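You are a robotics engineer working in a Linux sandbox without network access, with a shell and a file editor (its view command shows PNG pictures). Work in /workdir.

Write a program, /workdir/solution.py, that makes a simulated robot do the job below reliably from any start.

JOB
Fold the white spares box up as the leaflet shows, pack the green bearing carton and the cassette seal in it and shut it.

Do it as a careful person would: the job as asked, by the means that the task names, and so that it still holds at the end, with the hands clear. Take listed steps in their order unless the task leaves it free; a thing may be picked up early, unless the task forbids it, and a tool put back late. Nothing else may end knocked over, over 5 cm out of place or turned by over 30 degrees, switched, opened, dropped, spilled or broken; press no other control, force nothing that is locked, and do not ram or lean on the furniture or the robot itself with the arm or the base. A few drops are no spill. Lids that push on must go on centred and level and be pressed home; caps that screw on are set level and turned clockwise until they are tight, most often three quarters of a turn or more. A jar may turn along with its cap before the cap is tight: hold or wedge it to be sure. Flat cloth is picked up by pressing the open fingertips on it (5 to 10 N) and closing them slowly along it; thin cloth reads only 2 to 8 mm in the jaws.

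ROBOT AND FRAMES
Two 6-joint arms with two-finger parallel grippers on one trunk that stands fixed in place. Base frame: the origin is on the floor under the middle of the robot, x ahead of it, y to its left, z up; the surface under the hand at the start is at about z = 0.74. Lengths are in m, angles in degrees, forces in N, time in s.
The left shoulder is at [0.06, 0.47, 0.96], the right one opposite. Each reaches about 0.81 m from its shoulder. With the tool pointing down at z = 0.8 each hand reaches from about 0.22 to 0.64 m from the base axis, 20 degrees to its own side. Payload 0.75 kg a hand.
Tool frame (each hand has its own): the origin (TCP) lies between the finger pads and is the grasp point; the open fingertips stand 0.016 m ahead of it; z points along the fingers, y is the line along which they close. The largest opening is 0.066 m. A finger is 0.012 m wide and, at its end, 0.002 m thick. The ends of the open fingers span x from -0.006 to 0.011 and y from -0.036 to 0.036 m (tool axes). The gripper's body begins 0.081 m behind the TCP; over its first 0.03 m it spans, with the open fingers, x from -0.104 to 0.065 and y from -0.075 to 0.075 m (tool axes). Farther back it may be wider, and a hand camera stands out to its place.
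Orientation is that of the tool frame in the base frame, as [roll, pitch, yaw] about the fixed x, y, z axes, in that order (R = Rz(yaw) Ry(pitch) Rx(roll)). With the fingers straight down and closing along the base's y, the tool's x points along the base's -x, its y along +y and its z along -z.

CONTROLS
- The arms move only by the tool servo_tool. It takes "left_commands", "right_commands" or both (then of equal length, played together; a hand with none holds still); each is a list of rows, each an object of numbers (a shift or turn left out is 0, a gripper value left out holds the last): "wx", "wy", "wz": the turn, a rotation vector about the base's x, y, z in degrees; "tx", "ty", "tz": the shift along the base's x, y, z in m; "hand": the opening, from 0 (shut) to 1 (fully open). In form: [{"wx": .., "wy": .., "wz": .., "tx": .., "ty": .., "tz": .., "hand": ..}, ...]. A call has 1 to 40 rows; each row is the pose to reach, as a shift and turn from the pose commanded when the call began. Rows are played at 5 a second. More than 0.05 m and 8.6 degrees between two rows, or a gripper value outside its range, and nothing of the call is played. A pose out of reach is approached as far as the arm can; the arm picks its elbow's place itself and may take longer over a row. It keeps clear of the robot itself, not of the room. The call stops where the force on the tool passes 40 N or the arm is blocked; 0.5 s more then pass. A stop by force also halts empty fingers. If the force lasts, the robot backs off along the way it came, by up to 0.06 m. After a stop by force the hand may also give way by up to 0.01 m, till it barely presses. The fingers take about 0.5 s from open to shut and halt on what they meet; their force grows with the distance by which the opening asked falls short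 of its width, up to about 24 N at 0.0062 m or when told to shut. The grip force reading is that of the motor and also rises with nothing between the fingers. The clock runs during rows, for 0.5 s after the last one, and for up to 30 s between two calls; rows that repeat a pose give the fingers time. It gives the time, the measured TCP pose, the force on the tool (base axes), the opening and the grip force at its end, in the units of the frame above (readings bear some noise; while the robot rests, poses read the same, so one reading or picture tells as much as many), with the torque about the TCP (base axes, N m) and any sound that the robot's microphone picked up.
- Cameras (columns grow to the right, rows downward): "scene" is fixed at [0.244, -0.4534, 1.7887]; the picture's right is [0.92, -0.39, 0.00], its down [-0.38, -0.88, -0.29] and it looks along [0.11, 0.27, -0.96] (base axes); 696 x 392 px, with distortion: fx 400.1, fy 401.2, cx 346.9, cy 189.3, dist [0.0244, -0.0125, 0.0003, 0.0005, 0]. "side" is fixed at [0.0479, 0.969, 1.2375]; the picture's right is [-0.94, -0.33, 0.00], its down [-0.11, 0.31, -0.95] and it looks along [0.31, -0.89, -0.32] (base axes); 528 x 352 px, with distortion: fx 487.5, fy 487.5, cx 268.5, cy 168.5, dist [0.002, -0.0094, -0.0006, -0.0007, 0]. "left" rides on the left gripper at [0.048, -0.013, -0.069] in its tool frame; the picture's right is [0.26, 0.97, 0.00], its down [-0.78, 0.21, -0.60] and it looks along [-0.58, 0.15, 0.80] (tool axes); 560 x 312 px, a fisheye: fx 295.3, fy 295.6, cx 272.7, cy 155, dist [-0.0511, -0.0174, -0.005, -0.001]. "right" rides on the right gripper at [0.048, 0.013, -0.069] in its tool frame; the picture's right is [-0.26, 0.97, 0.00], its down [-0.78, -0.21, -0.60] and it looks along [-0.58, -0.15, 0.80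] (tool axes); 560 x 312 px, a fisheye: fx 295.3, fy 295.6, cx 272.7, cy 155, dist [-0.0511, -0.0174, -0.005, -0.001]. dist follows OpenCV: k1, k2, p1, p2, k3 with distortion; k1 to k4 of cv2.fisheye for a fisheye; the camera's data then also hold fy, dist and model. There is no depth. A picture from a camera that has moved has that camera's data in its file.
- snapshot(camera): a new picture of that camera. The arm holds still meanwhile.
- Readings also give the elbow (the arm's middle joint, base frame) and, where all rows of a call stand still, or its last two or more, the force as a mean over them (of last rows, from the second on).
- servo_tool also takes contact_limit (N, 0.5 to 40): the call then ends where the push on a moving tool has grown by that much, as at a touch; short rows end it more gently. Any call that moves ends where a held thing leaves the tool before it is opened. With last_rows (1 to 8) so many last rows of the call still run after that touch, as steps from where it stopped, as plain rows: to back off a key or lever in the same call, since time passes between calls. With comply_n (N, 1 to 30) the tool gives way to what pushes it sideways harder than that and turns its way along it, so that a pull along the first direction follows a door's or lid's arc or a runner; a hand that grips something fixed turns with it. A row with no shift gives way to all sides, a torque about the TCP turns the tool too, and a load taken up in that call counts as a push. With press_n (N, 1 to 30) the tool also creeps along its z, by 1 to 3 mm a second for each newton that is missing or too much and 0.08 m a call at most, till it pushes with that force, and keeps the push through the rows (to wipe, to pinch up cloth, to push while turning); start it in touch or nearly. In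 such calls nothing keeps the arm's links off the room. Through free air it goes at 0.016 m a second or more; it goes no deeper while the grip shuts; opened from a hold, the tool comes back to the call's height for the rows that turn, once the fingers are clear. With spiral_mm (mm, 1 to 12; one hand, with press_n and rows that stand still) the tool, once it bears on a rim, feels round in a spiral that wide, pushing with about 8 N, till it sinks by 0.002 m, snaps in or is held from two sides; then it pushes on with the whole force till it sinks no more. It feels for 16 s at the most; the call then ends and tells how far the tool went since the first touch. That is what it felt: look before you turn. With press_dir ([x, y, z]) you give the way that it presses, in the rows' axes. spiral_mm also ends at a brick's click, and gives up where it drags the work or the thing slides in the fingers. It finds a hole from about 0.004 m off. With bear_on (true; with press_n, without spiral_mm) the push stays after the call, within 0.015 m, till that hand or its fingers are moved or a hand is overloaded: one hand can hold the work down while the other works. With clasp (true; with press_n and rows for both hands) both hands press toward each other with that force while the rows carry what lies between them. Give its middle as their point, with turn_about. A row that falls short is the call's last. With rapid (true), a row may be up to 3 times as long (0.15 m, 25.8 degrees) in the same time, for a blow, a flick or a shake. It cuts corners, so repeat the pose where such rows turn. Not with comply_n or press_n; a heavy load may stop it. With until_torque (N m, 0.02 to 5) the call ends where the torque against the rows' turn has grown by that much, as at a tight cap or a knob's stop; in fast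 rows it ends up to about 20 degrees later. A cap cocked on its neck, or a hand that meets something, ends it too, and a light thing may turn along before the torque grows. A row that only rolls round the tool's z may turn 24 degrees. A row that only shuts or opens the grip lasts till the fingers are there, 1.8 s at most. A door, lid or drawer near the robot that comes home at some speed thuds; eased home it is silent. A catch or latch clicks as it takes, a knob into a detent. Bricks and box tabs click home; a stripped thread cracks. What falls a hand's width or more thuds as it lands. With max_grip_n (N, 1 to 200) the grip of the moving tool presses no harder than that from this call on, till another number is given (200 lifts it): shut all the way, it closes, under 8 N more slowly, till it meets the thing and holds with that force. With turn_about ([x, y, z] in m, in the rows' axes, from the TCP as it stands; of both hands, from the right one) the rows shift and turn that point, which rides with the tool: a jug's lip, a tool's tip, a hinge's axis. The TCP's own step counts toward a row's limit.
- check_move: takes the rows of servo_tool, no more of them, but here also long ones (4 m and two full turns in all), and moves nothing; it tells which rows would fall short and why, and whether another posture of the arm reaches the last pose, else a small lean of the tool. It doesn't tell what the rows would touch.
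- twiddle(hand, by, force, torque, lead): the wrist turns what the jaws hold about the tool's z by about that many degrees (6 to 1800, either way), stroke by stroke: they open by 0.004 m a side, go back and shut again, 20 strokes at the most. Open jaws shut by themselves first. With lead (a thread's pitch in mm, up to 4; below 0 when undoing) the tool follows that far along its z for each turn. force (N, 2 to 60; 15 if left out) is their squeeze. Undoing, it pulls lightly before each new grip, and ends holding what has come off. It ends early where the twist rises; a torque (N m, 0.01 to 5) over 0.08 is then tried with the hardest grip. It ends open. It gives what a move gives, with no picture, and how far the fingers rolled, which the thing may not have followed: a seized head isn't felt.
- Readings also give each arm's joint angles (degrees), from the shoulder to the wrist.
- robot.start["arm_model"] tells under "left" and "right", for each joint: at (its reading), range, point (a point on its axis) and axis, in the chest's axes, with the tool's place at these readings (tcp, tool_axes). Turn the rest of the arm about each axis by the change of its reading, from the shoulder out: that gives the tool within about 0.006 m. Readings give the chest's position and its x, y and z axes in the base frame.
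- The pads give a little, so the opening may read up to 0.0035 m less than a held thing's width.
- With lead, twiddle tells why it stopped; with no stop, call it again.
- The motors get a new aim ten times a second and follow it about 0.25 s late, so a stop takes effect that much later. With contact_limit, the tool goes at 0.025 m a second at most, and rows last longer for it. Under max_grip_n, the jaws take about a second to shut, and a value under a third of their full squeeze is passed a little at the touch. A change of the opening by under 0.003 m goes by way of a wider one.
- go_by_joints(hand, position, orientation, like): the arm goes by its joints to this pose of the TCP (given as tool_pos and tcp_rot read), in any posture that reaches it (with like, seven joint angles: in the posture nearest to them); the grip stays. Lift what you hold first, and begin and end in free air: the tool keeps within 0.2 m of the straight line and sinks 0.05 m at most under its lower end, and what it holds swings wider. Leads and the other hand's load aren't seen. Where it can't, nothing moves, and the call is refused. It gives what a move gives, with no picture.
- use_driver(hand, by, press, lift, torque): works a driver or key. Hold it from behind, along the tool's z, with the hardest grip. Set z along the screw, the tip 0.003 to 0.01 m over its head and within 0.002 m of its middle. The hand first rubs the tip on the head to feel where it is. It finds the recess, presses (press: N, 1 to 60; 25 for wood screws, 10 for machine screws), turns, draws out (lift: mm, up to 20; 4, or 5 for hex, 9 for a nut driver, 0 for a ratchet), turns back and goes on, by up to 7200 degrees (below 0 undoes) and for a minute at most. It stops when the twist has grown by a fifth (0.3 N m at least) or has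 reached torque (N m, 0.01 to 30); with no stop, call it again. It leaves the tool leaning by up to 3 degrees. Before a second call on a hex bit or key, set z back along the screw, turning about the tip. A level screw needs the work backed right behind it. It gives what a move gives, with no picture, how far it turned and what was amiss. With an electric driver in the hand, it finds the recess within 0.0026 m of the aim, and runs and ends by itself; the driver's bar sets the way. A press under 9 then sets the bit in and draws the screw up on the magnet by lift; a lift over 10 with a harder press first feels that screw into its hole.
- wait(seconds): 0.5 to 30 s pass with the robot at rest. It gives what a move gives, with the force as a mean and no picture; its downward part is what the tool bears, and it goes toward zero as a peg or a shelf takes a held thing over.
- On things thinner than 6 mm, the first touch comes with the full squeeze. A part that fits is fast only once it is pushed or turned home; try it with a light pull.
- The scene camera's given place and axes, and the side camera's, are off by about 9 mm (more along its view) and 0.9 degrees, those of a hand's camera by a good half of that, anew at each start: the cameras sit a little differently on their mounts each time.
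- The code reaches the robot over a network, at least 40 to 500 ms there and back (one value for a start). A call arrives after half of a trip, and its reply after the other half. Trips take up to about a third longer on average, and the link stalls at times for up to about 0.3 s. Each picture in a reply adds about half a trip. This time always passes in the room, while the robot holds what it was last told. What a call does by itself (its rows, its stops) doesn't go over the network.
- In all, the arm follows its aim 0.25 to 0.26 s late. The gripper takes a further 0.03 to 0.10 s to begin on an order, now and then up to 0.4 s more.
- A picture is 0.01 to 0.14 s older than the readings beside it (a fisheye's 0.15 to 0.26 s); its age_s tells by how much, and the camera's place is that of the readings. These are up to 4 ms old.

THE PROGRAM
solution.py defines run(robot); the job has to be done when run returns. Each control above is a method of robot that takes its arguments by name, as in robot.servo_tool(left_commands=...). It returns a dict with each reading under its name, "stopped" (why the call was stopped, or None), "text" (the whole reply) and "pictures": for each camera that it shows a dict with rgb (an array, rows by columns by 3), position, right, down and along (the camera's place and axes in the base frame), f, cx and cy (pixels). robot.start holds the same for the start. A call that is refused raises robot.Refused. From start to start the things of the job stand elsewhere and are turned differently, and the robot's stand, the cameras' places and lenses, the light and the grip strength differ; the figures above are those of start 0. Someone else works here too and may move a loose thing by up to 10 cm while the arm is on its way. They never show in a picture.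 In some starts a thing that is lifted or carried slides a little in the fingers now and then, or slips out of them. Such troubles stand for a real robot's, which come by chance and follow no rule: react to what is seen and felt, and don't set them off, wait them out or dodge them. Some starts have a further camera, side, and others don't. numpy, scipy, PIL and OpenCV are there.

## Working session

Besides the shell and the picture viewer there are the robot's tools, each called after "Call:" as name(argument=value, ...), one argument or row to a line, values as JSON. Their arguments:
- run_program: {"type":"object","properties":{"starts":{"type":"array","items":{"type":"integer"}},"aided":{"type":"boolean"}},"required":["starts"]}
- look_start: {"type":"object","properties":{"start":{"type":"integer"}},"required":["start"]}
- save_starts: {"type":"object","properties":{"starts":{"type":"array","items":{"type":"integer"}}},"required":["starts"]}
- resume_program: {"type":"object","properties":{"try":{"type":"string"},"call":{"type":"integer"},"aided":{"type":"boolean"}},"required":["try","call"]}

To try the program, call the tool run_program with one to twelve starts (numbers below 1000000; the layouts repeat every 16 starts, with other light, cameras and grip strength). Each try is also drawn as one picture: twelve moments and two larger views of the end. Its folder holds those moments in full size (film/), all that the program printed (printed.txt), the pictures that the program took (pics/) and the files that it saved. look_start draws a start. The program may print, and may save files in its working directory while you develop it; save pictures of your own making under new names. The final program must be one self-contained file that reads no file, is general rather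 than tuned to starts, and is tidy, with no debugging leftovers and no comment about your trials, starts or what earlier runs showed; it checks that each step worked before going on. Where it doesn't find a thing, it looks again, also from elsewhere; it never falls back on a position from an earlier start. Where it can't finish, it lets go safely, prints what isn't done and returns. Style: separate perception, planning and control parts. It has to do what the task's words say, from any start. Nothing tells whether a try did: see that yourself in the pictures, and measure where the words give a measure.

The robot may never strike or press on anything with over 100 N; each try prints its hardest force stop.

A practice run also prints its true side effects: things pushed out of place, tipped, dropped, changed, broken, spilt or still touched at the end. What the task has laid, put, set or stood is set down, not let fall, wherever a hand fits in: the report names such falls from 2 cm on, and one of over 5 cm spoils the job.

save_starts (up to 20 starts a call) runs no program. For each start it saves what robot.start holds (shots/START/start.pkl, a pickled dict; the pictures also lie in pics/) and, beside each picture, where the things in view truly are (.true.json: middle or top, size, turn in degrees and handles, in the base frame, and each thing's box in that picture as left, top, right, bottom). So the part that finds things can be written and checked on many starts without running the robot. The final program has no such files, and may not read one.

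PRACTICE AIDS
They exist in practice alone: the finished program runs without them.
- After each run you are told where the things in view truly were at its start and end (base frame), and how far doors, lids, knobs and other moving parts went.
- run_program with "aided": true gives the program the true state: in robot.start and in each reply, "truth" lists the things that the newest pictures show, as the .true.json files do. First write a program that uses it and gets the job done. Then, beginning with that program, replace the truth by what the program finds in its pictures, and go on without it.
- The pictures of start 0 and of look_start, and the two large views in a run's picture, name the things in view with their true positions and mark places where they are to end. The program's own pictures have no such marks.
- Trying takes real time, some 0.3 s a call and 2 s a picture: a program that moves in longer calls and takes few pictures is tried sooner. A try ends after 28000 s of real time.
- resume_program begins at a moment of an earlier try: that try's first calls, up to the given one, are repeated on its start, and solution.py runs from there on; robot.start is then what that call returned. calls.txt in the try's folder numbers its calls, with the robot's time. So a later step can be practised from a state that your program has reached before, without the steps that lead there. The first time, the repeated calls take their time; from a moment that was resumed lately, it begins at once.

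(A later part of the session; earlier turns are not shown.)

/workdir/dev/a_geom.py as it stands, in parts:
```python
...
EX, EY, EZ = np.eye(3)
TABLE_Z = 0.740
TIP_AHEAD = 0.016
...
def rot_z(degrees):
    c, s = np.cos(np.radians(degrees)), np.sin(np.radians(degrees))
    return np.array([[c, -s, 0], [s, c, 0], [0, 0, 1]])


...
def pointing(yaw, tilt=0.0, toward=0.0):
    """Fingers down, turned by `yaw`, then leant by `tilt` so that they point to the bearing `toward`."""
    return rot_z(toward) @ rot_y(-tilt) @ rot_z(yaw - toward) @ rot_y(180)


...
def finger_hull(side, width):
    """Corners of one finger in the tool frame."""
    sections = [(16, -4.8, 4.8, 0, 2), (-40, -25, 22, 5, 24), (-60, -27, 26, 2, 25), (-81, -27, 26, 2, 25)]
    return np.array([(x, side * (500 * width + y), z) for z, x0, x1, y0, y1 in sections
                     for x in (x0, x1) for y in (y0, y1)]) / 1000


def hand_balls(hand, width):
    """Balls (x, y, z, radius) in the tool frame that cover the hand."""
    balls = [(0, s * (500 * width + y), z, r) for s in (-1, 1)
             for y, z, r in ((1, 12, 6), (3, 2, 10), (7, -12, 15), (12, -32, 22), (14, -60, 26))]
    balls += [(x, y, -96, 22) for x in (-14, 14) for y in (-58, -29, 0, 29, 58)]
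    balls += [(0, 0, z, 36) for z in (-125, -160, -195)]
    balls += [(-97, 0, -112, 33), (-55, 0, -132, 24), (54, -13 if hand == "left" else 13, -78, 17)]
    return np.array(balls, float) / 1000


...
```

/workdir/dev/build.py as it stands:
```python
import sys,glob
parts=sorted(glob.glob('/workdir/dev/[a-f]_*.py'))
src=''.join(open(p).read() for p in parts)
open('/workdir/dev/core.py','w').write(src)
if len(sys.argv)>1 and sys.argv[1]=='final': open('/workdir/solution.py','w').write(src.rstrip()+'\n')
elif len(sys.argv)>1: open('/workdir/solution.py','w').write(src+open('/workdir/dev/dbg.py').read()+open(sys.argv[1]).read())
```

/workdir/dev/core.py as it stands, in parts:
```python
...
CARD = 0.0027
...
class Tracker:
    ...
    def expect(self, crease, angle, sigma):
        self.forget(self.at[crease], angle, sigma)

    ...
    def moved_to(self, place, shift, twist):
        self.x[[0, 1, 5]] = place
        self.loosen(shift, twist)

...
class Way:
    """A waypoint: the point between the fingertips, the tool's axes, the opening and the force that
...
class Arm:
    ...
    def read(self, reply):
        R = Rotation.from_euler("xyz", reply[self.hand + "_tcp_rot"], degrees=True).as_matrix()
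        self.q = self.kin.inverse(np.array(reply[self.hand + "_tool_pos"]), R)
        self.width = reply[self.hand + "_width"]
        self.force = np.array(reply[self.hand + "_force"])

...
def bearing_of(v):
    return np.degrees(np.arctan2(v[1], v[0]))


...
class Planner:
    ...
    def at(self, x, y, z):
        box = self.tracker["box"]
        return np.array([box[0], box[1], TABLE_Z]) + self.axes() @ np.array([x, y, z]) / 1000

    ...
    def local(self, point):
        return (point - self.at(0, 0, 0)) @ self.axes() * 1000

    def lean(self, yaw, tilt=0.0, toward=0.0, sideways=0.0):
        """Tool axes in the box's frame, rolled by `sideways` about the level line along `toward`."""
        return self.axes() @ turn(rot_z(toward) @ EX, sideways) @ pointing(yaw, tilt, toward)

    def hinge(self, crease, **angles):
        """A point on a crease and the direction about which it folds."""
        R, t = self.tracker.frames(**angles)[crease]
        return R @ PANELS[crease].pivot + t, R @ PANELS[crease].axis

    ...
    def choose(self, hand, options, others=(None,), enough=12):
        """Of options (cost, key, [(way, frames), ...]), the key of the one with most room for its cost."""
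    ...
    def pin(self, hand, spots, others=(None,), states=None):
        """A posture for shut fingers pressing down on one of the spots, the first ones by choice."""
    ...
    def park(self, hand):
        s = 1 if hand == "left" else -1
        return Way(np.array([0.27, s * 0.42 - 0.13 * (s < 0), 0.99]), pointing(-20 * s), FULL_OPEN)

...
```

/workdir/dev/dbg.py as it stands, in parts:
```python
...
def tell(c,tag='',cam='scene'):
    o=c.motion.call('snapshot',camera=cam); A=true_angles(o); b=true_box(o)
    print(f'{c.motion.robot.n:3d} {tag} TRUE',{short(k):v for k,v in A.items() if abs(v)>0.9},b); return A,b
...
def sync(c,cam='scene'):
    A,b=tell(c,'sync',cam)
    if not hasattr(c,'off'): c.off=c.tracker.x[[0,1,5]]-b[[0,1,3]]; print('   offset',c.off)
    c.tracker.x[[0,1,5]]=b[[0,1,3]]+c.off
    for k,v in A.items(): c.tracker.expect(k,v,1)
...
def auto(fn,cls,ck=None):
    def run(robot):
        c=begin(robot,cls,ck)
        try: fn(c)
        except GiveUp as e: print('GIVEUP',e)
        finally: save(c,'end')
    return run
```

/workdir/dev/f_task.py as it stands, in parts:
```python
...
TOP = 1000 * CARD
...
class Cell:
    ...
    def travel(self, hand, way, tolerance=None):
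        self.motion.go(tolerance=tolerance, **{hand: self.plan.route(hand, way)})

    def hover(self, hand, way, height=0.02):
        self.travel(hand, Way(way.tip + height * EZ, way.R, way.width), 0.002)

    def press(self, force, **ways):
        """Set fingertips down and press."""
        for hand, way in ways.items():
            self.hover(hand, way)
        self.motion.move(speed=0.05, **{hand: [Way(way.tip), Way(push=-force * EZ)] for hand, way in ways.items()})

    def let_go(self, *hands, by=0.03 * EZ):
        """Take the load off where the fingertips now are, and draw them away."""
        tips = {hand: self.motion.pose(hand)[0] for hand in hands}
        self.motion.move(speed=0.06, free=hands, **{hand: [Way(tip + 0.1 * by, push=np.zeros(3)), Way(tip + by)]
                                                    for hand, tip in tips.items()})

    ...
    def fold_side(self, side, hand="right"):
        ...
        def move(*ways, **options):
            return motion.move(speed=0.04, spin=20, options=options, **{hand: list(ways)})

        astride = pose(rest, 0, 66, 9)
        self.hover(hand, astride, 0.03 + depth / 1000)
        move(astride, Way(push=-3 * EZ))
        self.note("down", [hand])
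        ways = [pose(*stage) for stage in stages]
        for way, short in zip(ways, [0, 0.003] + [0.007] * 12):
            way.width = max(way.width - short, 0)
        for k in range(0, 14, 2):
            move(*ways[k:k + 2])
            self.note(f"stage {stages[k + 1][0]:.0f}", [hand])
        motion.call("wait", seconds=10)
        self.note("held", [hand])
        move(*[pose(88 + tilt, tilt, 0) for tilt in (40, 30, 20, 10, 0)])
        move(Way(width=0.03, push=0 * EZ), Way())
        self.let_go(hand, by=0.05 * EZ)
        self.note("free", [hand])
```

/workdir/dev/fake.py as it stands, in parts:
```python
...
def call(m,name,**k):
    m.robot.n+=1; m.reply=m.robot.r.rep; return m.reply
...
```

Call:
resume_program(
  try="025_start11",
  call=49,
  aided=true,
)

```text
start 11: the program ran to its end; ended at 217 s after 31 calls; force stops 0; side effects: none; picture: runs/026_start11/film.png
truly, at the start (base frame, m): white spares box middle [0.476, -0.253, 0.741], turned 171.0 degrees; green bearing carton middle [0.411, 0.088, 0.754], turned -12.0 degrees; white spares box inside top [0.475, -0.254, 0.743], turned 171.0 degrees; cassette seal middle [0.436, 0.18, 0.752], turned 165.0 degrees; white spares box back wall middle [0.455, -0.378, 0.741], turned to -0.0 degrees (shut 90.0, open 0.0); white spares box right side middle [0.356, -0.233, 0.741], turned to 0.0 degrees (shut 90.0, open 0.0); white spares box right back ear middle [0.335, -0.357, 0.741], turned to 0.0 degrees (shut 90.0, open 0.0); white spares box left side middle [0.596, -0.273, 0.741], turned to 0.0 degrees (shut 90.0, open 0.0); white spares box left back ear middle [0.575, -0.397, 0.741], turned to 0.0 degrees (shut 90.0, open 0.0); white spares box lid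 middle [0.435, -0.498, 0.741], turned to 0.0 degrees (shut 90.0, open 0.0); white spares box front wall middle [0.496, -0.128, 0.741], turned to -0.0 degrees (shut 90.0, open 0.0); blue order tray middle [0.423, 0.134, 0.746], turned -15.0 degrees; white spares box right lid wing middle [0.324, -0.483, 0.741], turned to 0.0 degrees (shut 90.0, open 0.0); white spares box right front ear middle [0.377, -0.107, 0.741], turned to -0.0 degrees (shut 90.0, open 0.0); white spares box wall top middle [0.501, -0.1, 0.741], turned to -0.0 degrees (shut 90.0, open 0.0); white spares box left lid wing middle [0.545, -0.519, 0.741], turned to 0.0 degrees (shut 90.0, open 0.0)
truly, at the end (base frame, m): white spares box middle [0.423, -0.229, 0.741], turned 162.0 degrees; green bearing carton middle [0.411, 0.088, 0.754], turned -12.0 degrees; white spares box inside top [0.423, -0.231, 0.743], turned 162.0 degrees; cassette seal middle [0.436, 0.18, 0.752], turned 165.0 degrees; white spares box right side middle [0.328, -0.199, 0.766], turned to 82.3 degrees (shut 90.0, open 0.0); white spares box right back ear middle [0.289, -0.319, 0.766], turned to -1.2 degrees (shut 90.0, open 0.0); white spares box right front ear middle [0.366, -0.077, 0.766], turned to -1.2 degrees (shut 90.0, open 0.0); white spares box back wall middle [0.384, -0.35, 0.742], turned to 0.0 degrees (shut 90.0, open 0.0); white spares box front wall middle [0.462, -0.109, 0.742], turned to 0.1 degrees (shut 90.0, open 0.0); white spares box wall top middle [0.471, -0.082, 0.742], turned to -0.1 degrees (shut 90.0, open 0.0); white spares box left side middle [0.519, -0.26, 0.766], turned to 80.6 degrees (shut 90.0, open 0.0); white spares box inner wall middle [0.479, -0.055, 0.742], turned to 0.0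 degrees (shut 90.0, open 0.0); white spares box left back ear middle [0.481, -0.38, 0.766], turned to -1.0 degrees (shut 90.0, open 0.0); white spares box left front ear middle [0.558, -0.139, 0.766], turned to -1.0 degrees (shut 90.0, open 0.0); teal t-shirt middle [0.423, 0.452, 0.794], its own corners (two of the hem, then the upper outer ends) [[0.483, 0.459, 0.746], [0.472, 0.485, 0.745], [0.504, 0.453, 0.758], [0.461, 0.548, 0.783]], the middle of its top edge [0.403, 0.502, 0.848], 10% lying open; white spares box right lid wing middle [0.24, -0.435, 0.742], turned to 1.2 degrees (shut 90.0, open 0.0)
truly, parts that move: white spares box back wall turns from 90 (shut) to 0 (open) degrees: -0 at the start, -0 to 14 on the way, 0 at the end; white spares box right side turns from 90 (shut) to 0 (open) degrees: 0 at the start, 0 to 138.9 on the way, 82.3 at the end; white spares box right back ear turns from 90 (shut) to 0 (open) degrees: 0 at the start, -6.7 to 0.1 on the way, -1.2 at the end; white spares box left side turns from 90 (shut) to 0 (open) degrees: 0 at the start, 0 to 137.1 on the way, 80.6 at the end; white spares box left back ear turns from 90 (shut) to 0 (open) degrees: 0 at the start, -3.8 to 0.2 on the way, -1 at the end; white spares box lid turns from 90 (shut) to 0 (open) degrees: 0 at the start, 0 to 0 on the way, -0 at the end; white spares box front wall turns from 90 (shut) to 0 (open) degrees: -0 at the start, -0 to 4.6 on the way, 0.1 at the end; white spares box right lid wing turns from 90 (shut) to 0 (open) degrees: 0 at the start, 0 to 1.3 on the way, 1.2 at the end
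fw=1 [431 -229 741 -17 0]
 56 stage 68 | r [112.   -1.6  32.5] e[ 0.2 -1.6 -1.1] F[11.  4. -2.] w8 far=66 near=22 fw=1 [427 -229 742 -17 0]
 57 stage 88 | r [97.1 -1.9 34.4] e[-0.4 -1.9 -2.8] F[12.  5. -4.] w7 far=67 near=22 fw=1 [413 -225 742 -17 0]
 58 stage 103 | r [88.  -1.9 35.4] e[-0.3 -1.9 -0.9] F[ 9.  5. -2.] w7 far=82 near=22 fw=1 [411 -225 741 -17 0]
 59 stage 120 | r [80.3 -1.2 36.3] e[ 2.2 -1.2  4.2] F[0. 1. 8.] w7 far=100 near=22 fw=1 [411 -225 741 -17 0]
 60 stage 138 | r [67.4  2.8 25.8] e[-2.3  2.8  0.7] F[2. 2. 8.] w3 far=135 near=22 [416 -223 741 -18 0]
 61 held | r [66.5  2.6 24.9] e[-3.3  2.6 -0.2] F[-0.  0.  8.] w3 far=137 ffe=-4 fbe=-4 near=22 [416 -223 741 -18 0]
 64 free | r [100.3   1.1  85.6] e[1.5 0.9 1.2] F[ 0.  0. -5.] w30 far=81 ffe=-1 fbe=-1 near=22 fw=1 [428 -230 742 -17 0]
 65 sync TRUE {'far': 81.2, 'ffe': -1.0, 'fbe': -1.0, 'near': 22.1, 'fw': 1.3} [  0.428  -0.23    0.742 -17.      0.   ]
== farup at call 65
    choose right room 10 (None, 0, 90, 0, 0)
 68 down | r [-120.3   -0.3    3.3] e[-1.5 -0.3  0.4] F[ 0.  0. 13.] w66 near=22 far=81 nw=1 fbe=-1 ffe=-1 [428 -230 741 -17 0]
 69 stage 32 | r [-121.9   -0.4   10.5] e[ 2.6 -0.4  0.3] F[ 5.  4. -3.] w29 near=32 far=81 nw=1 fbe=-1 ffe=-1 [425 -229 741 -17 0]
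 70 stage 50 | r [-119.7   -0.5   23.4] e[ 1.  -0.5  0.8] F[-1. -2. -2.] w15 near=52 far=81 nw=1 fbe=-1 ffe=-1 [424 -229 741 -17 0]
 71 stage 69 | r [-108.3   -0.2   31.4] e[ 2.2 -0.2  0.6] F[ 0. -1. -2.] w6 near=70 far=81 fbe=-1 ffe=-1 nw=1 [426 -228 741 -17 0]
 72 stage 88 | r [-99.8  -0.1  33.1] e[-2.3 -0.1 -1. ] F[-6. -4.  3.] w4 near=77 far=81 fbe=-1 ffe=-1 nw=1 [430 -229 741 -17 0]
 73 stage 103 | r [-89.3   0.1  34. ] e[-0.3  0.1  0.8] F[-7. -4.  8.] w3 near=96 far=81 fbe=-1 ffe=-1 nw=1 [430 -229 741 -17 0]
 74 stage 120 | r [-77.1  -0.1  30.4] e[ 2.7 -0.1  1. ] F[-4. -2.  6.] w2 near=120 far=81 fbe=-1 ffe=-1 nw=1 [430 -229 741 -17 0]
 75 stage 138 | r [-69.8  -0.5  24.7] e[ 2.3 -0.5  1.5] F[-7. -2. 12.] w2 near=138 nbe=-2 nfe=-2 far=81 fbe=-1 ffe=-1 nw=1 [430 -229 741 -17 0]
 76 held | r [-69.2  -0.4  24. ] e[ 2.8 -0.4  0.9] F[-4. -1. 10.] w2 near=139 nbe=-7 nfe=-7 far=81 fbe=-1 ffe=-1 nw=1 [430 -229 741 -17 0]
 79 free | r [-98.7  -0.2  83. ] e[ 0.1  0.5 -0.9] F[ 0.  1. -7.] w30 near=82 nbe=-1 nfe=-1 far=81 fbe=-1 ffe=-1 nw=1 [423 -229 741 -18 0]
 80 sync TRUE {'near': 82.3, 'nbe': -1.2, 'nfe': -1.2, 'far': 80.6, 'fbe': -1.0, 'ffe': -1.0, 'nw': 1.2} [  0.423  -0.229   0.741 -18.      0.   ]
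== end at call 80
```

```bash
cd /workdir; python - <<'E'
s=open('dev/f_task.py').read()
s=s.replace('''        for k in range(0, 14, 2):
            move(*ways[k:k + 2])
            self.note(f"stage {stages[k + 1][0]:.0f}", [hand])
''','''        move(*ways)
''')
s+='''    def shift_box(self, goal, hand="right"):
        """Slide the box to `goal` (x, y, heading) by a side wall."""
        plan, motion, box = self.plan, self.motion, self.tracker["box"]
        start, frames, options = np.array([box[0], box[1], box[5]]), self.tracker.frames(), []
        for (s, side), yaw, along, roll in product(((-1, "near"), (1, "far")), (90, -90), (-20, 20), (0, -15, 15)):
            R, t = frames[side]
            grip = plan.local(R @ [s * 0.1145, along / 1000, 0] + t) / 1000
            axes = plan.axes().T @ plan.lean(yaw, 4, 90 + 90 * s, roll)
            ways = [Way(np.array([x, y, TABLE_Z]) + rot_z(heading) @ grip, rot_z(heading) @ axes, 0.0)
                    for x, y, heading in (start + (goal - start) * u for u in np.linspace(0, 1, 5))]
            astride = Way(ways[0].tip, ways[0].R, 0.03)
            options.append((abs(roll) / 5, [astride, *ways], [(astride, frames), (ways[-1], {})]))
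        astride, *ways = plan.choose(hand, options)
        self.hover(hand, astride, 0.05)
        motion.move(speed=0.08, **{hand: [astride, ways[0], Way(), Way()]})
        motion.move(speed=0.06, spin=15, free=[hand], **{hand: ways[1:]})
        motion.move(**{hand: [Way(width=0.03), Way()]})
        self.tracker.moved_to(goal, 0.006, 4)
        self.let_go(hand, by=0.055 * EZ)

    def plan_ear(self, ear, hand, others):
        """Fingertip waypoints that sweep an ear round, from just outside it to well past square."""
        s, e = (1 if "far" in ear else -1), (1 if "front" in ear else -1)
        spot, options = np.array([s * 0.1165, e * 0.143, 0]), []
        states = [self.tracker.frames(**{ear: angle}) for angle in (-12, *np.linspace(0, 166, 11))]
        away = bearing_of(self.plan.hinge(ear)[0] - self.arms[hand].kin.shoulder)
        for tilt, swerve, yaw in product((0, 8, 16), (0, -50, 50), range(-120, 121, 30)):
            R = pointing(away + yaw, tilt, away + swerve)
            hull, ways = finger_points(0.024) @ R.T, []
            for frames in states:
                face, t = frames[ear]
                reach = (hull @ face[:, 2]).max() + CARD / 2
                ways.append(Way(face @ spot + t - reach * face[:, 2], R, 0.0))
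            options.append((tilt / 3 + abs(yaw) / 100, ways, [(ways[i], {}) for i in (0, 4, 7, 11)]))
        return self.plan.choose(hand, options, others)

    def fold_ear(self, ear, hand):
        ways = self.plan_ear(ear, hand, [None])
        self.hover(hand, ways[0], 0.045)
        self.motion.move(speed=0.07, **{hand: ways})
        self.motion.call("wait", seconds=5)
        self.note(ear, [hand])
        self.motion.move(speed=0.07, **{hand: ways[:5:-1]})
        self.let_go(hand, by=0.05 * EZ)
        self.tracker.expect(ear, 92, 8)


'''
open('dev/f_task.py','w').write(s)
s=open('dev/a_geom.py').read()
s=s.replace('''def hand_balls(''','''def finger_points(depth):
    """Corners of the shut fingers' last `depth`, in the tool's axes, from the point between their tips."""
    hulls = [finger_hull(side, 0.0) for side in (-1, 1)]
    rings = [hull[:4] + (hull[4:8] - hull[:4]) * u for hull in hulls for u in (0, depth / 0.056)]
    return np.vstack(rings) - TIP_AHEAD * EZ


def hand_balls(''')
open('dev/a_geom.py','w').write(s)
E
cat > tmp/x.py <<'E'
def main(c):
    sync(c); plan=c.plan
    c.shift_box(np.array([.415,-.24,0])); sync(c)
    c.travel('right',plan.park('right'))
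    for ears,spots in((('far back ear','near back ear','far front ear'),[(-70,190),(-60,135)]),(('near front ear',),[(70,192),(40,192)])):
        ways=c.plan_ear(ears[-1],'right',[plan.park('left')])
        c.press(12,left=plan.pin('left',[plan.at(*p,TOP) for p in spots],[None]+ways[::3]))
        for ear in ears: c.fold_ear(ear,'right'); tell(c)
        c.let_go('left'); sync(c)
run=auto(main,Cell,('026','end'))
E
python dev/build.py tmp/x.py; time python dev/fake.py
```

```text
    choose right room 6 tip [-99. -20.  19.] tilt 4 to 0 bracket 90 (0.0s)
    choose right room 12 tip [130. 138.  16.] tilt 16 to 37 bracket 68 (0.0s)
    choose left room 12 tip [-68. 185.   5.] tilt 22 to -61 bracket -93 (0.0s)
    choose right room 12 tip [ 126. -138.   17.] tilt 0 to 17 bracket 17 (0.0s)
    choose right room 12 tip [-130. -137.   17.] tilt 0 to 26 bracket 26 (0.0s)
    choose right room 12 tip [132. 137.  16.] tilt 16 to 37 bracket 6 (0.0s)
    choose right room 12 tip [-130.  137.   17.] tilt 0 to 50 bracket 50 (0.0s)
    choose left room -0 tip [ 70. 187.   5.] tilt 30 to -76 bracket 65 (0.2s)
    choose right room 12 tip [-128.  138.   17.] tilt 0 to 80 bracket 80 (0.0s)
real	0m2.233s
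user	0m2.133s
sys	0m0.080s
```

```bash
cd /workdir; ls; ls dev tmp; wc -l dev/*.py; cat tmp/x.py; cat dev/dbg.py
```

```text
dev
pics
runs
shots
solution.py
start0
tmp
dev:
__pycache__
a_geom.py
b_box.py
base.py
boxm.py
build.py
c_percept.py
core.py
d_control.py
dbg.py
e_plan.py
f_task.py
fake.py
tools.py

tmp:
a.png
cal.py
fing.py
fr.py
lay.py
m0.png
m1.png
m2.png
m3.png
pnp.py
rect.py
t1.py
tips.py
x.py
   190 dev/a_geom.py
   112 dev/b_box.py
   119 dev/base.py
    48 dev/boxm.py
     6 dev/build.py
   317 dev/c_percept.py
  1175 dev/core.py
   163 dev/d_control.py
    96 dev/dbg.py
   168 dev/e_plan.py
   225 dev/f_task.py
    30 dev/fake.py
    21 dev/tools.py
  2670 total
def main(c):
    sync(c); plan=c.plan
    c.shift_box(np.array([.415,-.24,0])); sync(c)
    c.travel('right',plan.park('right'))
    for ears,spots in((('far back ear','near back ear','far front ear'),[(-70,190),(-60,135)]),(('near front ear',),[(70,192),(40,192)])):
        ways=c.plan_ear(ears[-1],'right',[plan.park('left')])
        c.press(12,left=plan.pin('left',[plan.at(*p,TOP) for p in spots],[None]+ways[::3]))
        for ear in ears: c.fold_ear(ear,'right'); tell(c)
        c.let_go('left'); sync(c)
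run=auto(main,Cell,('026','end'))
# ---- development aids
import pickle, time
np.set_printoptions(precision=4,suppress=True,linewidth=170)
TRUE={'front wall':'front','wall top':'rim','inner wall':'inner','back wall':'back','lid':'lid','lid flap':'flap','left side':'far','right side':'near','left front ear':'far front ear','right front ear':'near front ear','left back ear':'far back ear','right back ear':'near back ear','left lid wing':'far wing','right lid wing':'near wing'}
def things(o):
    t=o.get('truth',[]); return t['things'] if isinstance(t,dict) else t
def true_angles(o): return {TRUE[t['name'][17:]]:t['now'] for t in things(o) if t['name'][17:] in TRUE}
def true_box(o):
    for t in things(o):
        if t['name']=='white spares box': return np.array([*t['centre'],wrap(t['yaw']-180),t['tilt']])
def short(n): return ''.join(w[0] for w in n.split()) if ' ' in n else n
def overlay(tr,cam,scale=1):
    im=cv2.resize(cam.rgb[...,::-1].copy(),None,fx=scale,fy=scale,interpolation=cv2.INTER_CUBIC)
    idx,px,mark,w=cam.marks
    for u,a,m in zip(px,cam.agree,mark): cv2.circle(im,tuple(((u+.5)*scale-.5).round().astype(int)),1,{'outline':(0,255,0),'line':(255,255,0),'shade':(255,0,0)}[m] if a else (0,0,255),-1 if scale>1 else 0)
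    return im
class Logged:
    def __init__(s,robot,n=0): s.r=robot; s.start=robot.start; s.Refused=robot.Refused; s.n=n; s.log=[]
    def __getattr__(s,name):
        def f(**k):
            o=getattr(s.r,name)(**k); s.n+=1
            if name!='check_move' and (o.get('stopped') or any(w in o['text'] for w in('sound','reach','heard'))): print('   !',s.n,o.get('stopped'),[l for l in o['text'].split('\n') if not l.startswith(('left_','right_','chest','time')) and 'joints allow' not in l])
            return o
        return f
import glob,os
_fit=Tracker.fit_box
VERB=[1]
def _fit2(s,cam,reach,without=()):
    r=_fit(s,cam,reach,without)
    if VERB[0]:
        n=CUR[0].motion.robot.n if CUR else 0
        if VERB[0]>1 or r[1]<0.6: print(f'   {n} fit {cam.name} {r[0]} {r[1]:.2f}')
        cv2.imwrite(f'ov_{n:03d}_{cam.name}.jpg',overlay(s,cam,2))
    return r
Tracker.fit_box=_fit2
CUR=[]
def save(c,tag):
    rb=c.motion.robot; rep=c.motion.reply; c.motion.robot=c.motion.reply=None
    pickle.dump((c,rb.n),open(f'ck_{tag}.pkl','wb')); c.motion.robot,c.motion.reply=rb,rep; print(f'== {tag} at call {rb.n}')
class _U(pickle.Unpickler):
    def find_class(s,m,n): return globals()[n] if n in globals() and not m.startswith(('numpy','scipy','builtins')) else super().find_class(m,n)
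def _dumps_ok():
    import sys,types
    m=Tracker.__module__
    if m not in sys.modules or not hasattr(sys.modules[m],'Tracker'):
        mod=types.ModuleType('solx'); mod.__dict__.update(globals()); sys.modules['solx']=mod
        for v in list(globals().values()):
            if isinstance(v,type) and v.__module__==m: v.__module__='solx'
def begin(robot,cls,ck=None):
    _dumps_ok(); CUR.clear()
    if ck:
        run_,tag=ck; c,n=_U(open(glob.glob(f'/workdir/runs/{run_}*/ck_{tag}.pkl')[0],'rb')).load(); c.__class__=cls
        c.motion.robot=Logged(robot,n); c.motion.reply=robot.start
    else: c=cls(Logged(robot))
    CUR.append(c); return c
def where(c,tag='',hands=HANDS):
    s=f'{c.motion.robot.n:3d} {tag}'
    for h in hands:
        p=c.plan.local(c.motion.pose(h)[0]); a=c.plan.local(c.motion.aim(h)[0]); s+=f' | {h[0]} {p.round(1)} e{(p-a).round(1)} F{c.arms[h].force.round()} w{c.arms[h].width*1e3:.0f}'
    A=true_angles(c.motion.reply); b=true_box(c.motion.reply)
    if A: s+=' '+' '.join(f'{short(k)}={v:.0f}' for k,v in A.items() if abs(v)>0.9)+(f' [{b[0]*1e3:.0f} {b[1]*1e3:.0f} {b[2]*1e3:.0f} {b[3]:.0f} {b[4]:.0f}]' if b is not None else '')
    print(s)
def tell(c,tag='',cam='scene'):
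    o=c.motion.call('snapshot',camera=cam); A=true_angles(o); b=true_box(o)
    print(f'{c.motion.robot.n:3d} {tag} TRUE',{short(k):v for k,v in A.items() if abs(v)>0.9},b); return A,b
def gap(c,L,R,wl=0.,wr=FULL_OPEN):
    B=[]
    for h,(tip,Rm),w in(('left',L,wl),('right',R,wr)):
        b=hand_balls(h,w); B.append(np.c_[tip+(b[:,:3]-[0,0,TIP_AHEAD])@Rm.T,b[:,3]])
    return (np.linalg.norm(B[0][:,None,:3]-B[1][None,:,:3],axis=2)-B[0][:,None,3]-B[1][None,:,3]).min()
def sync(c,cam='scene'):
    A,b=tell(c,'sync',cam)
    if not hasattr(c,'off'): c.off=c.tracker.x[[0,1,5]]-b[[0,1,3]]; print('   offset',c.off)
    c.tracker.x[[0,1,5]]=b[[0,1,3]]+c.off
    for k,v in A.items(): c.tracker.expect(k,v,1)
Cell.note=lambda c,tag,hands=HANDS: where(c,tag,hands)
_choose=Planner.choose
def _choose2(s,hand,options,*a,**k):
    t=time.time()
    try: r=_choose(s,hand,options,*a,**k)
    except GiveUp: print('    choose',hand,'failed',s.least_room); raise
    w=s.least_room
    if callable(r): r0=r; d=r.__defaults__; print(f'    choose {hand} room {w:.0f} {d}'); return r
    way=r if isinstance(r,Way) else r[0] if isinstance(r,(list,tuple)) and isinstance(r[0],Way) else None
    d=''
    if way is not None:
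        R=s.axes().T@way.R; d=f'tip {s.local(way.tip).round()} tilt {np.degrees(np.arccos(-R[2,2])):.0f} to {bearing_of(R[:,2]):.0f} bracket {bearing_of(-R[:,0]):.0f}'
    print(f'    choose {hand} room {w:.0f} {d} ({time.time()-t:.1f}s)'); return r
Planner.choose=_choose2
def auto(fn,cls,ck=None):
    def run(robot):
        c=begin(robot,cls,ck)
        try: fn(c)
        except GiveUp as e: print('GIVEUP',e)
        finally: save(c,'end')
    return run
```

```bash
cd /workdir; cat dev/f_task.py
```

```text
# ======================================================================================
# The job
# ======================================================================================

STATION = np.array([0.43, -0.235, -18.0])
TOP = 1000 * CARD


def swung(point, hinge, degrees):
    """A point turned about a hinge (pivot, axis)."""
    return hinge[0] + turn(hinge[1], degrees) @ (point - hinge[0])


class Cell:
    """Skills that the steps of the job share."""

    def __init__(self, robot):
        self.arms = {hand: Arm(hand, robot.start) for hand in HANDS}
        self.tracker = Tracker(self.arms)
        self.motion = Motion(robot, self.arms, self.tracker)
        self.plan = Planner(self.arms, self.tracker)

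    def picture(self, name):
        return self.tracker.take_in(name, self.motion.call("snapshot", camera=name)["pictures"][name])

    def travel(self, hand, way, tolerance=None):
        self.motion.go(tolerance=tolerance, **{hand: self.plan.route(hand, way)})

    def hover(self, hand, way, height=0.02):
        self.travel(hand, Way(way.tip + height * EZ, way.R, way.width), 0.002)

    def press(self, force, **ways):
        """Set fingertips down and press."""
        for hand, way in ways.items():
            self.hover(hand, way)
        self.motion.move(speed=0.05, **{hand: [Way(way.tip), Way(push=-force * EZ)] for hand, way in ways.items()})

    def let_go(self, *hands, by=0.03 * EZ):
        """Take the load off where the fingertips now are, and draw them away."""
        tips = {hand: self.motion.pose(hand)[0] for hand in hands}
        self.motion.move(speed=0.06, free=hands, **{hand: [Way(tip + 0.1 * by, push=np.zeros(3)), Way(tip + by)]
                                                    for hand, tip in tips.items()})

    def calibrate(self):
        tracker, motion, plan = self.tracker, self.motion, self.plan
        motion.go(**{hand: [plan.park(hand)] for hand in HANDS})
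        camera = self.picture("scene")
        tracker.find_blank(camera)
        tracker.fit_box(camera, 8)
        for hand, views in (("right", [((0, -120), 20, 0.30), ((0, 0), 85, 0.24), ((60, -140), -25, 0.20)]),
                            ("left", [((0, 60), -55, 0.30), ((-30, 80), -110, 0.22), ((50, 120), -10, 0.20)])):
            for number, (spot, yaw, distance) in enumerate(views):
                way = plan.view(hand, plan.at(*spot, 0), yaw, distance)
                if way is None:
                    continue
                self.travel(hand, way)
                camera = self.picture(hand)
                tracker.fit_fingers(camera)
                tracker.fit_box(camera, 45 if number == 0 else 26)
            self.travel(hand, plan.park(hand))

    def drag(self, goal, spots):
        """Slide the blank to `goal` (x, y, heading) under a fingertip of each hand."""
        plan, box = self.plan, self.tracker["box"]
        start, paths = np.array([box[0], box[1], box[5]]), {}
        places = [start + (goal - start) * u for u in np.linspace(0, 1, 7)]
        for hand, spot in spots.items():
            points = [np.array([x, y, TABLE_Z + CARD]) + rot_z(yaw) @ [*spot, 0] / 1000 for x, y, yaw in places]
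            away, options = bearing_of(points[3] - self.arms[hand].kin.shoulder), []
            for tilt in range(0, 45, 6):
                R = pointing(away, tilt, away)
                ways = [Way(point - lowest_corner(R), R, 0.0) for point in points]
                options.append((tilt / 15, ways, [(way, {}) for way in ways]))
            paths[hand] = plan.choose(hand, options, [plan.park(HANDS[hand == "left"])])
        self.press(11, **{hand: ways[0] for hand, ways in paths.items()})
        for ways in paths.values():
            for before, way in zip(ways, ways[1:]):
                way.push = 4.5 * unit(way.tip - before.tip + 1e-9) - 11 * EZ
        longest = max(np.linalg.norm(ways[-1].tip - ways[0].tip) for ways in paths.values())
        self.motion.together(1 + longest / 0.05, **{hand: ways[1:] for hand, ways in paths.items()})
        self.tracker.moved_to(goal, 0.01, 3)
        self.let_go(*HANDS)

    def edge_postures(self, inward, tilts, sideways=range(-40, 41, 8)):
        """Open-hand postures whose lower finger faces `inward`: tilt, roll, axes, and finger-to-middle offset."""
        toward = bearing_of(inward @ self.plan.axes())
        for yaw, tilt, roll in product((90, -90), tilts, sideways):
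            R = self.plan.lean(toward + yaw, tilt, toward, roll)
            yield tilt, roll, R, FULL_OPEN / 2 * R[:, 1] * np.sign(R[:, 1] @ inward) + 0.0048 * abs(R[2, 0]) * EZ

    def catch_edge(self, hand, way, inward):
        """Slide a fingertip along the table against a flat edge; return how far off the plan it ends."""
        motion, outside = self.motion, Way(way.tip - 0.009 * inward, way.R, way.width)
        self.hover(hand, outside)
        motion.move(speed=0.04, **{hand: [Way(outside.tip - 0.001 * EZ, push=-3 * EZ)]})
        drop = min(motion.pose(hand)[0][2] - way.tip[2], 0.004) * EZ
        motion.move(speed=0.03, **{hand: [Way(way.tip + drop, push=-1.5 * EZ), Way(push=8 * inward - 1.5 * EZ)]})
        self.note("in")
        return motion.pose(hand)[0] - way.tip

    def start_side(self, side, holder, lifter, along, angle):
        """Give a side's crease its first set: pin the side and tip the rest of the blank up about it."""
        plan, motion, tracker = self.plan, self.motion, self.tracker
        s = 1 if side == "far" else -1
        pivot, axis = plan.hinge(side)
        hinge, inward, angles = (pivot, -axis), plan.axes() @ EX * s, np.linspace(0, angle, 8)
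        R, t = tracker.frames()["near" if s > 0 else "far"]
        edge = R @ [-s * 0.1465, along / 1000, 0] + t
        raised = edge[2] > TABLE_Z + 0.009
        grasp = edge + 0.015 * inward * raised + (TABLE_Z + 0.003 * raised - edge[2]) * EZ

        def tipped(degrees):
            spin, (R0, t0) = turn(hinge[1], degrees), tracker.box_frame()
            return panel_frames({side: degrees}, spin @ R0, swung(t0, hinge, degrees))

        pin = plan.pin(holder, [plan.at(s * 111, y, TOP) for y in (along + 20, along)],
                       [plan.park(lifter)], [tipped(0), tipped(angle)])
        options = []
        for tilt, roll, R, centre in self.edge_postures(inward, (40, 34) if raised else (8, 16)):
            ways = [Way(swung(grasp, hinge, a) + centre, R, FULL_OPEN) for a in angles]
            options.append((abs(roll) / 10 + abs(tilt - 40 * raised) / 3, ways, [(way, {}) for way in ways[::7]]))
        ways = plan.choose(lifter, options, [pin])
        self.press(19, **{holder: pin})
        outside = Way(ways[0].tip - 0.026 * inward, ways[0].R, FULL_OPEN)
        if raised:
            self.hover(lifter, outside)
            motion.go(speed=0.05, tolerance=0.0015, **{lifter: [outside]})
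        else:
            shift = self.catch_edge(lifter, ways[0], inward)
            for way, a in zip(ways, angles):
                way.tip, way.push = way.tip + shift, turn(hinge[1], a) @ (7 * inward + 1.5 * EZ)
        motion.move(speed=0.05, **{lifter: ways})
        self.note("lift")
        motion.call("wait", seconds=6)
        motion.move(speed=0.07, **{lifter: ways[6:1:-1]})
        self.let_go(holder)
        self.note("back")
        motion.move(speed=0.05, **{lifter: [Way(way.tip, push=0 * EZ) for way in ways[1::-1]] + [outside]})
        self.let_go(lifter)
        self.note("free")

    def fold_side(self, side, hand="right"):
        """Fold a side over with one hand: the jaws close on it as its edge comes up, and then lean over."""
        plan, motion, arm = self.plan, self.motion, self.arms[hand]
        bearing, rest = 0 if side == "far" else 180, self.tracker.angle(side)
        out = plan.axes() @ rot_z(bearing) @ EX
        depth = min(50 * np.sin(rest * RAD) - 1.5, 32)
        stages = [(angle, 0) for angle in np.linspace(rest, 88, 8)] + [(88 + tilt, tilt) for tilt in np.linspace(6, 50, 6)]
        options = []
        for yaw, roll, along in product((90, -90), (0, -10, 10, -20, 20), (0, -40, 40)):
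            def pose(angle, tilt, width=None, clear=0, yaw=yaw, roll=roll, along=along):
                R = plan.lean(bearing + yaw, tilt, bearing, roll)
                width = depth / np.tan((angle - tilt) * RAD) + 1 if width is None else width
                edge = plan.at(0, along, 1.4 + 50 * np.sin(angle * RAD)) + (0.0965 + 0.05 * np.cos(angle * RAD)) * out
                across = R[:, 1] * np.sign(R[:, 1] @ out)
                return Way(edge + (depth * R[:, 2] + (clear - width / 2) * across) / 1000, R, width / 1000)
            options.append((abs(roll) / 3 + abs(along) / 40, pose, [(pose(*stages[i]), {}) for i in (0, 7, 10, 13)]))
        pose = plan.choose(hand, options, enough=10)

        def move(*ways, **options):
            return motion.move(speed=0.04, spin=20, options=options, **{hand: list(ways)})

        astride = pose(rest, 0, 66, 9)
        self.hover(hand, astride, 0.03 + depth / 1000)
        move(astride, Way(push=-3 * EZ))
        self.note("down", [hand])
        ways = [pose(*stage) for stage in stages]
        for way, short in zip(ways, [0, 0.003] + [0.007] * 12):
            way.width = max(way.width - short, 0)
        move(*ways)
        motion.call("wait", seconds=10)
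        self.note("held", [hand])
        move(*[pose(88 + tilt, tilt, 0) for tilt in (40, 30, 20, 10, 0)])
        move(Way(width=0.03, push=0 * EZ), Way())
        self.let_go(hand, by=0.05 * EZ)
        self.note("free", [hand])


    def shift_box(self, goal, hand="right"):
        """Slide the box to `goal` (x, y, heading) by a side wall."""
        plan, motion, box = self.plan, self.motion, self.tracker["box"]
        start, frames, options = np.array([box[0], box[1], box[5]]), self.tracker.frames(), []
        for (s, side), yaw, along, roll in product(((-1, "near"), (1, "far")), (90, -90), (-20, 20), (0, -15, 15)):
            R, t = frames[side]
            grip = plan.local(R @ [s * 0.1145, along / 1000, 0] + t) / 1000
            axes = plan.axes().T @ plan.lean(yaw, 4, 90 + 90 * s, roll)
            ways = [Way(np.array([x, y, TABLE_Z]) + rot_z(heading) @ grip, rot_z(heading) @ axes, 0.0)
                    for x, y, heading in (start + (goal - start) * u for u in np.linspace(0, 1, 5))]
            astride = Way(ways[0].tip, ways[0].R, 0.03)
            options.append((abs(roll) / 5, [astride, *ways], [(astride, frames), (ways[-1], {})]))
        astride, *ways = plan.choose(hand, options)
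        self.hover(hand, astride, 0.05)
        motion.move(speed=0.08, **{hand: [astride, ways[0], Way(), Way()]})
        motion.move(speed=0.06, spin=15, free=[hand], **{hand: ways[1:]})
        motion.move(**{hand: [Way(width=0.03), Way()]})
        self.tracker.moved_to(goal, 0.006, 4)
        self.let_go(hand, by=0.055 * EZ)

    def plan_ear(self, ear, hand, others):
        """Fingertip waypoints that sweep an ear round, from just outside it to well past square."""
        s, e = (1 if "far" in ear else -1), (1 if "front" in ear else -1)
        spot, options = np.array([s * 0.1165, e * 0.143, 0]), []
        states = [self.tracker.frames(**{ear: angle}) for angle in (-12, *np.linspace(0, 166, 11))]
        away = bearing_of(self.plan.hinge(ear)[0] - self.arms[hand].kin.shoulder)
        for tilt, swerve, yaw in product((0, 8, 16), (0, -50, 50), range(-120, 121, 30)):
            R = pointing(away + yaw, tilt, away + swerve)
            hull, ways = finger_points(0.024) @ R.T, []
            for frames in states:
                face, t = frames[ear]
                reach = (hull @ face[:, 2]).max() + CARD / 2
                ways.append(Way(face @ spot + t - reach * face[:, 2], R, 0.0))
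            options.append((tilt / 3 + abs(yaw) / 100, ways, [(ways[i], {}) for i in (0, 4, 7, 11)]))
        return self.plan.choose(hand, options, others)

    def fold_ear(self, ear, hand):
        ways = self.plan_ear(ear, hand, [None])
        self.hover(hand, ways[0], 0.045)
        self.motion.move(speed=0.07, **{hand: ways})
        self.motion.call("wait", seconds=5)
        self.note(ear, [hand])
        self.motion.move(speed=0.07, **{hand: ways[:5:-1]})
        self.let_go(hand, by=0.05 * EZ)
        self.tracker.expect(ear, 92, 8)
```

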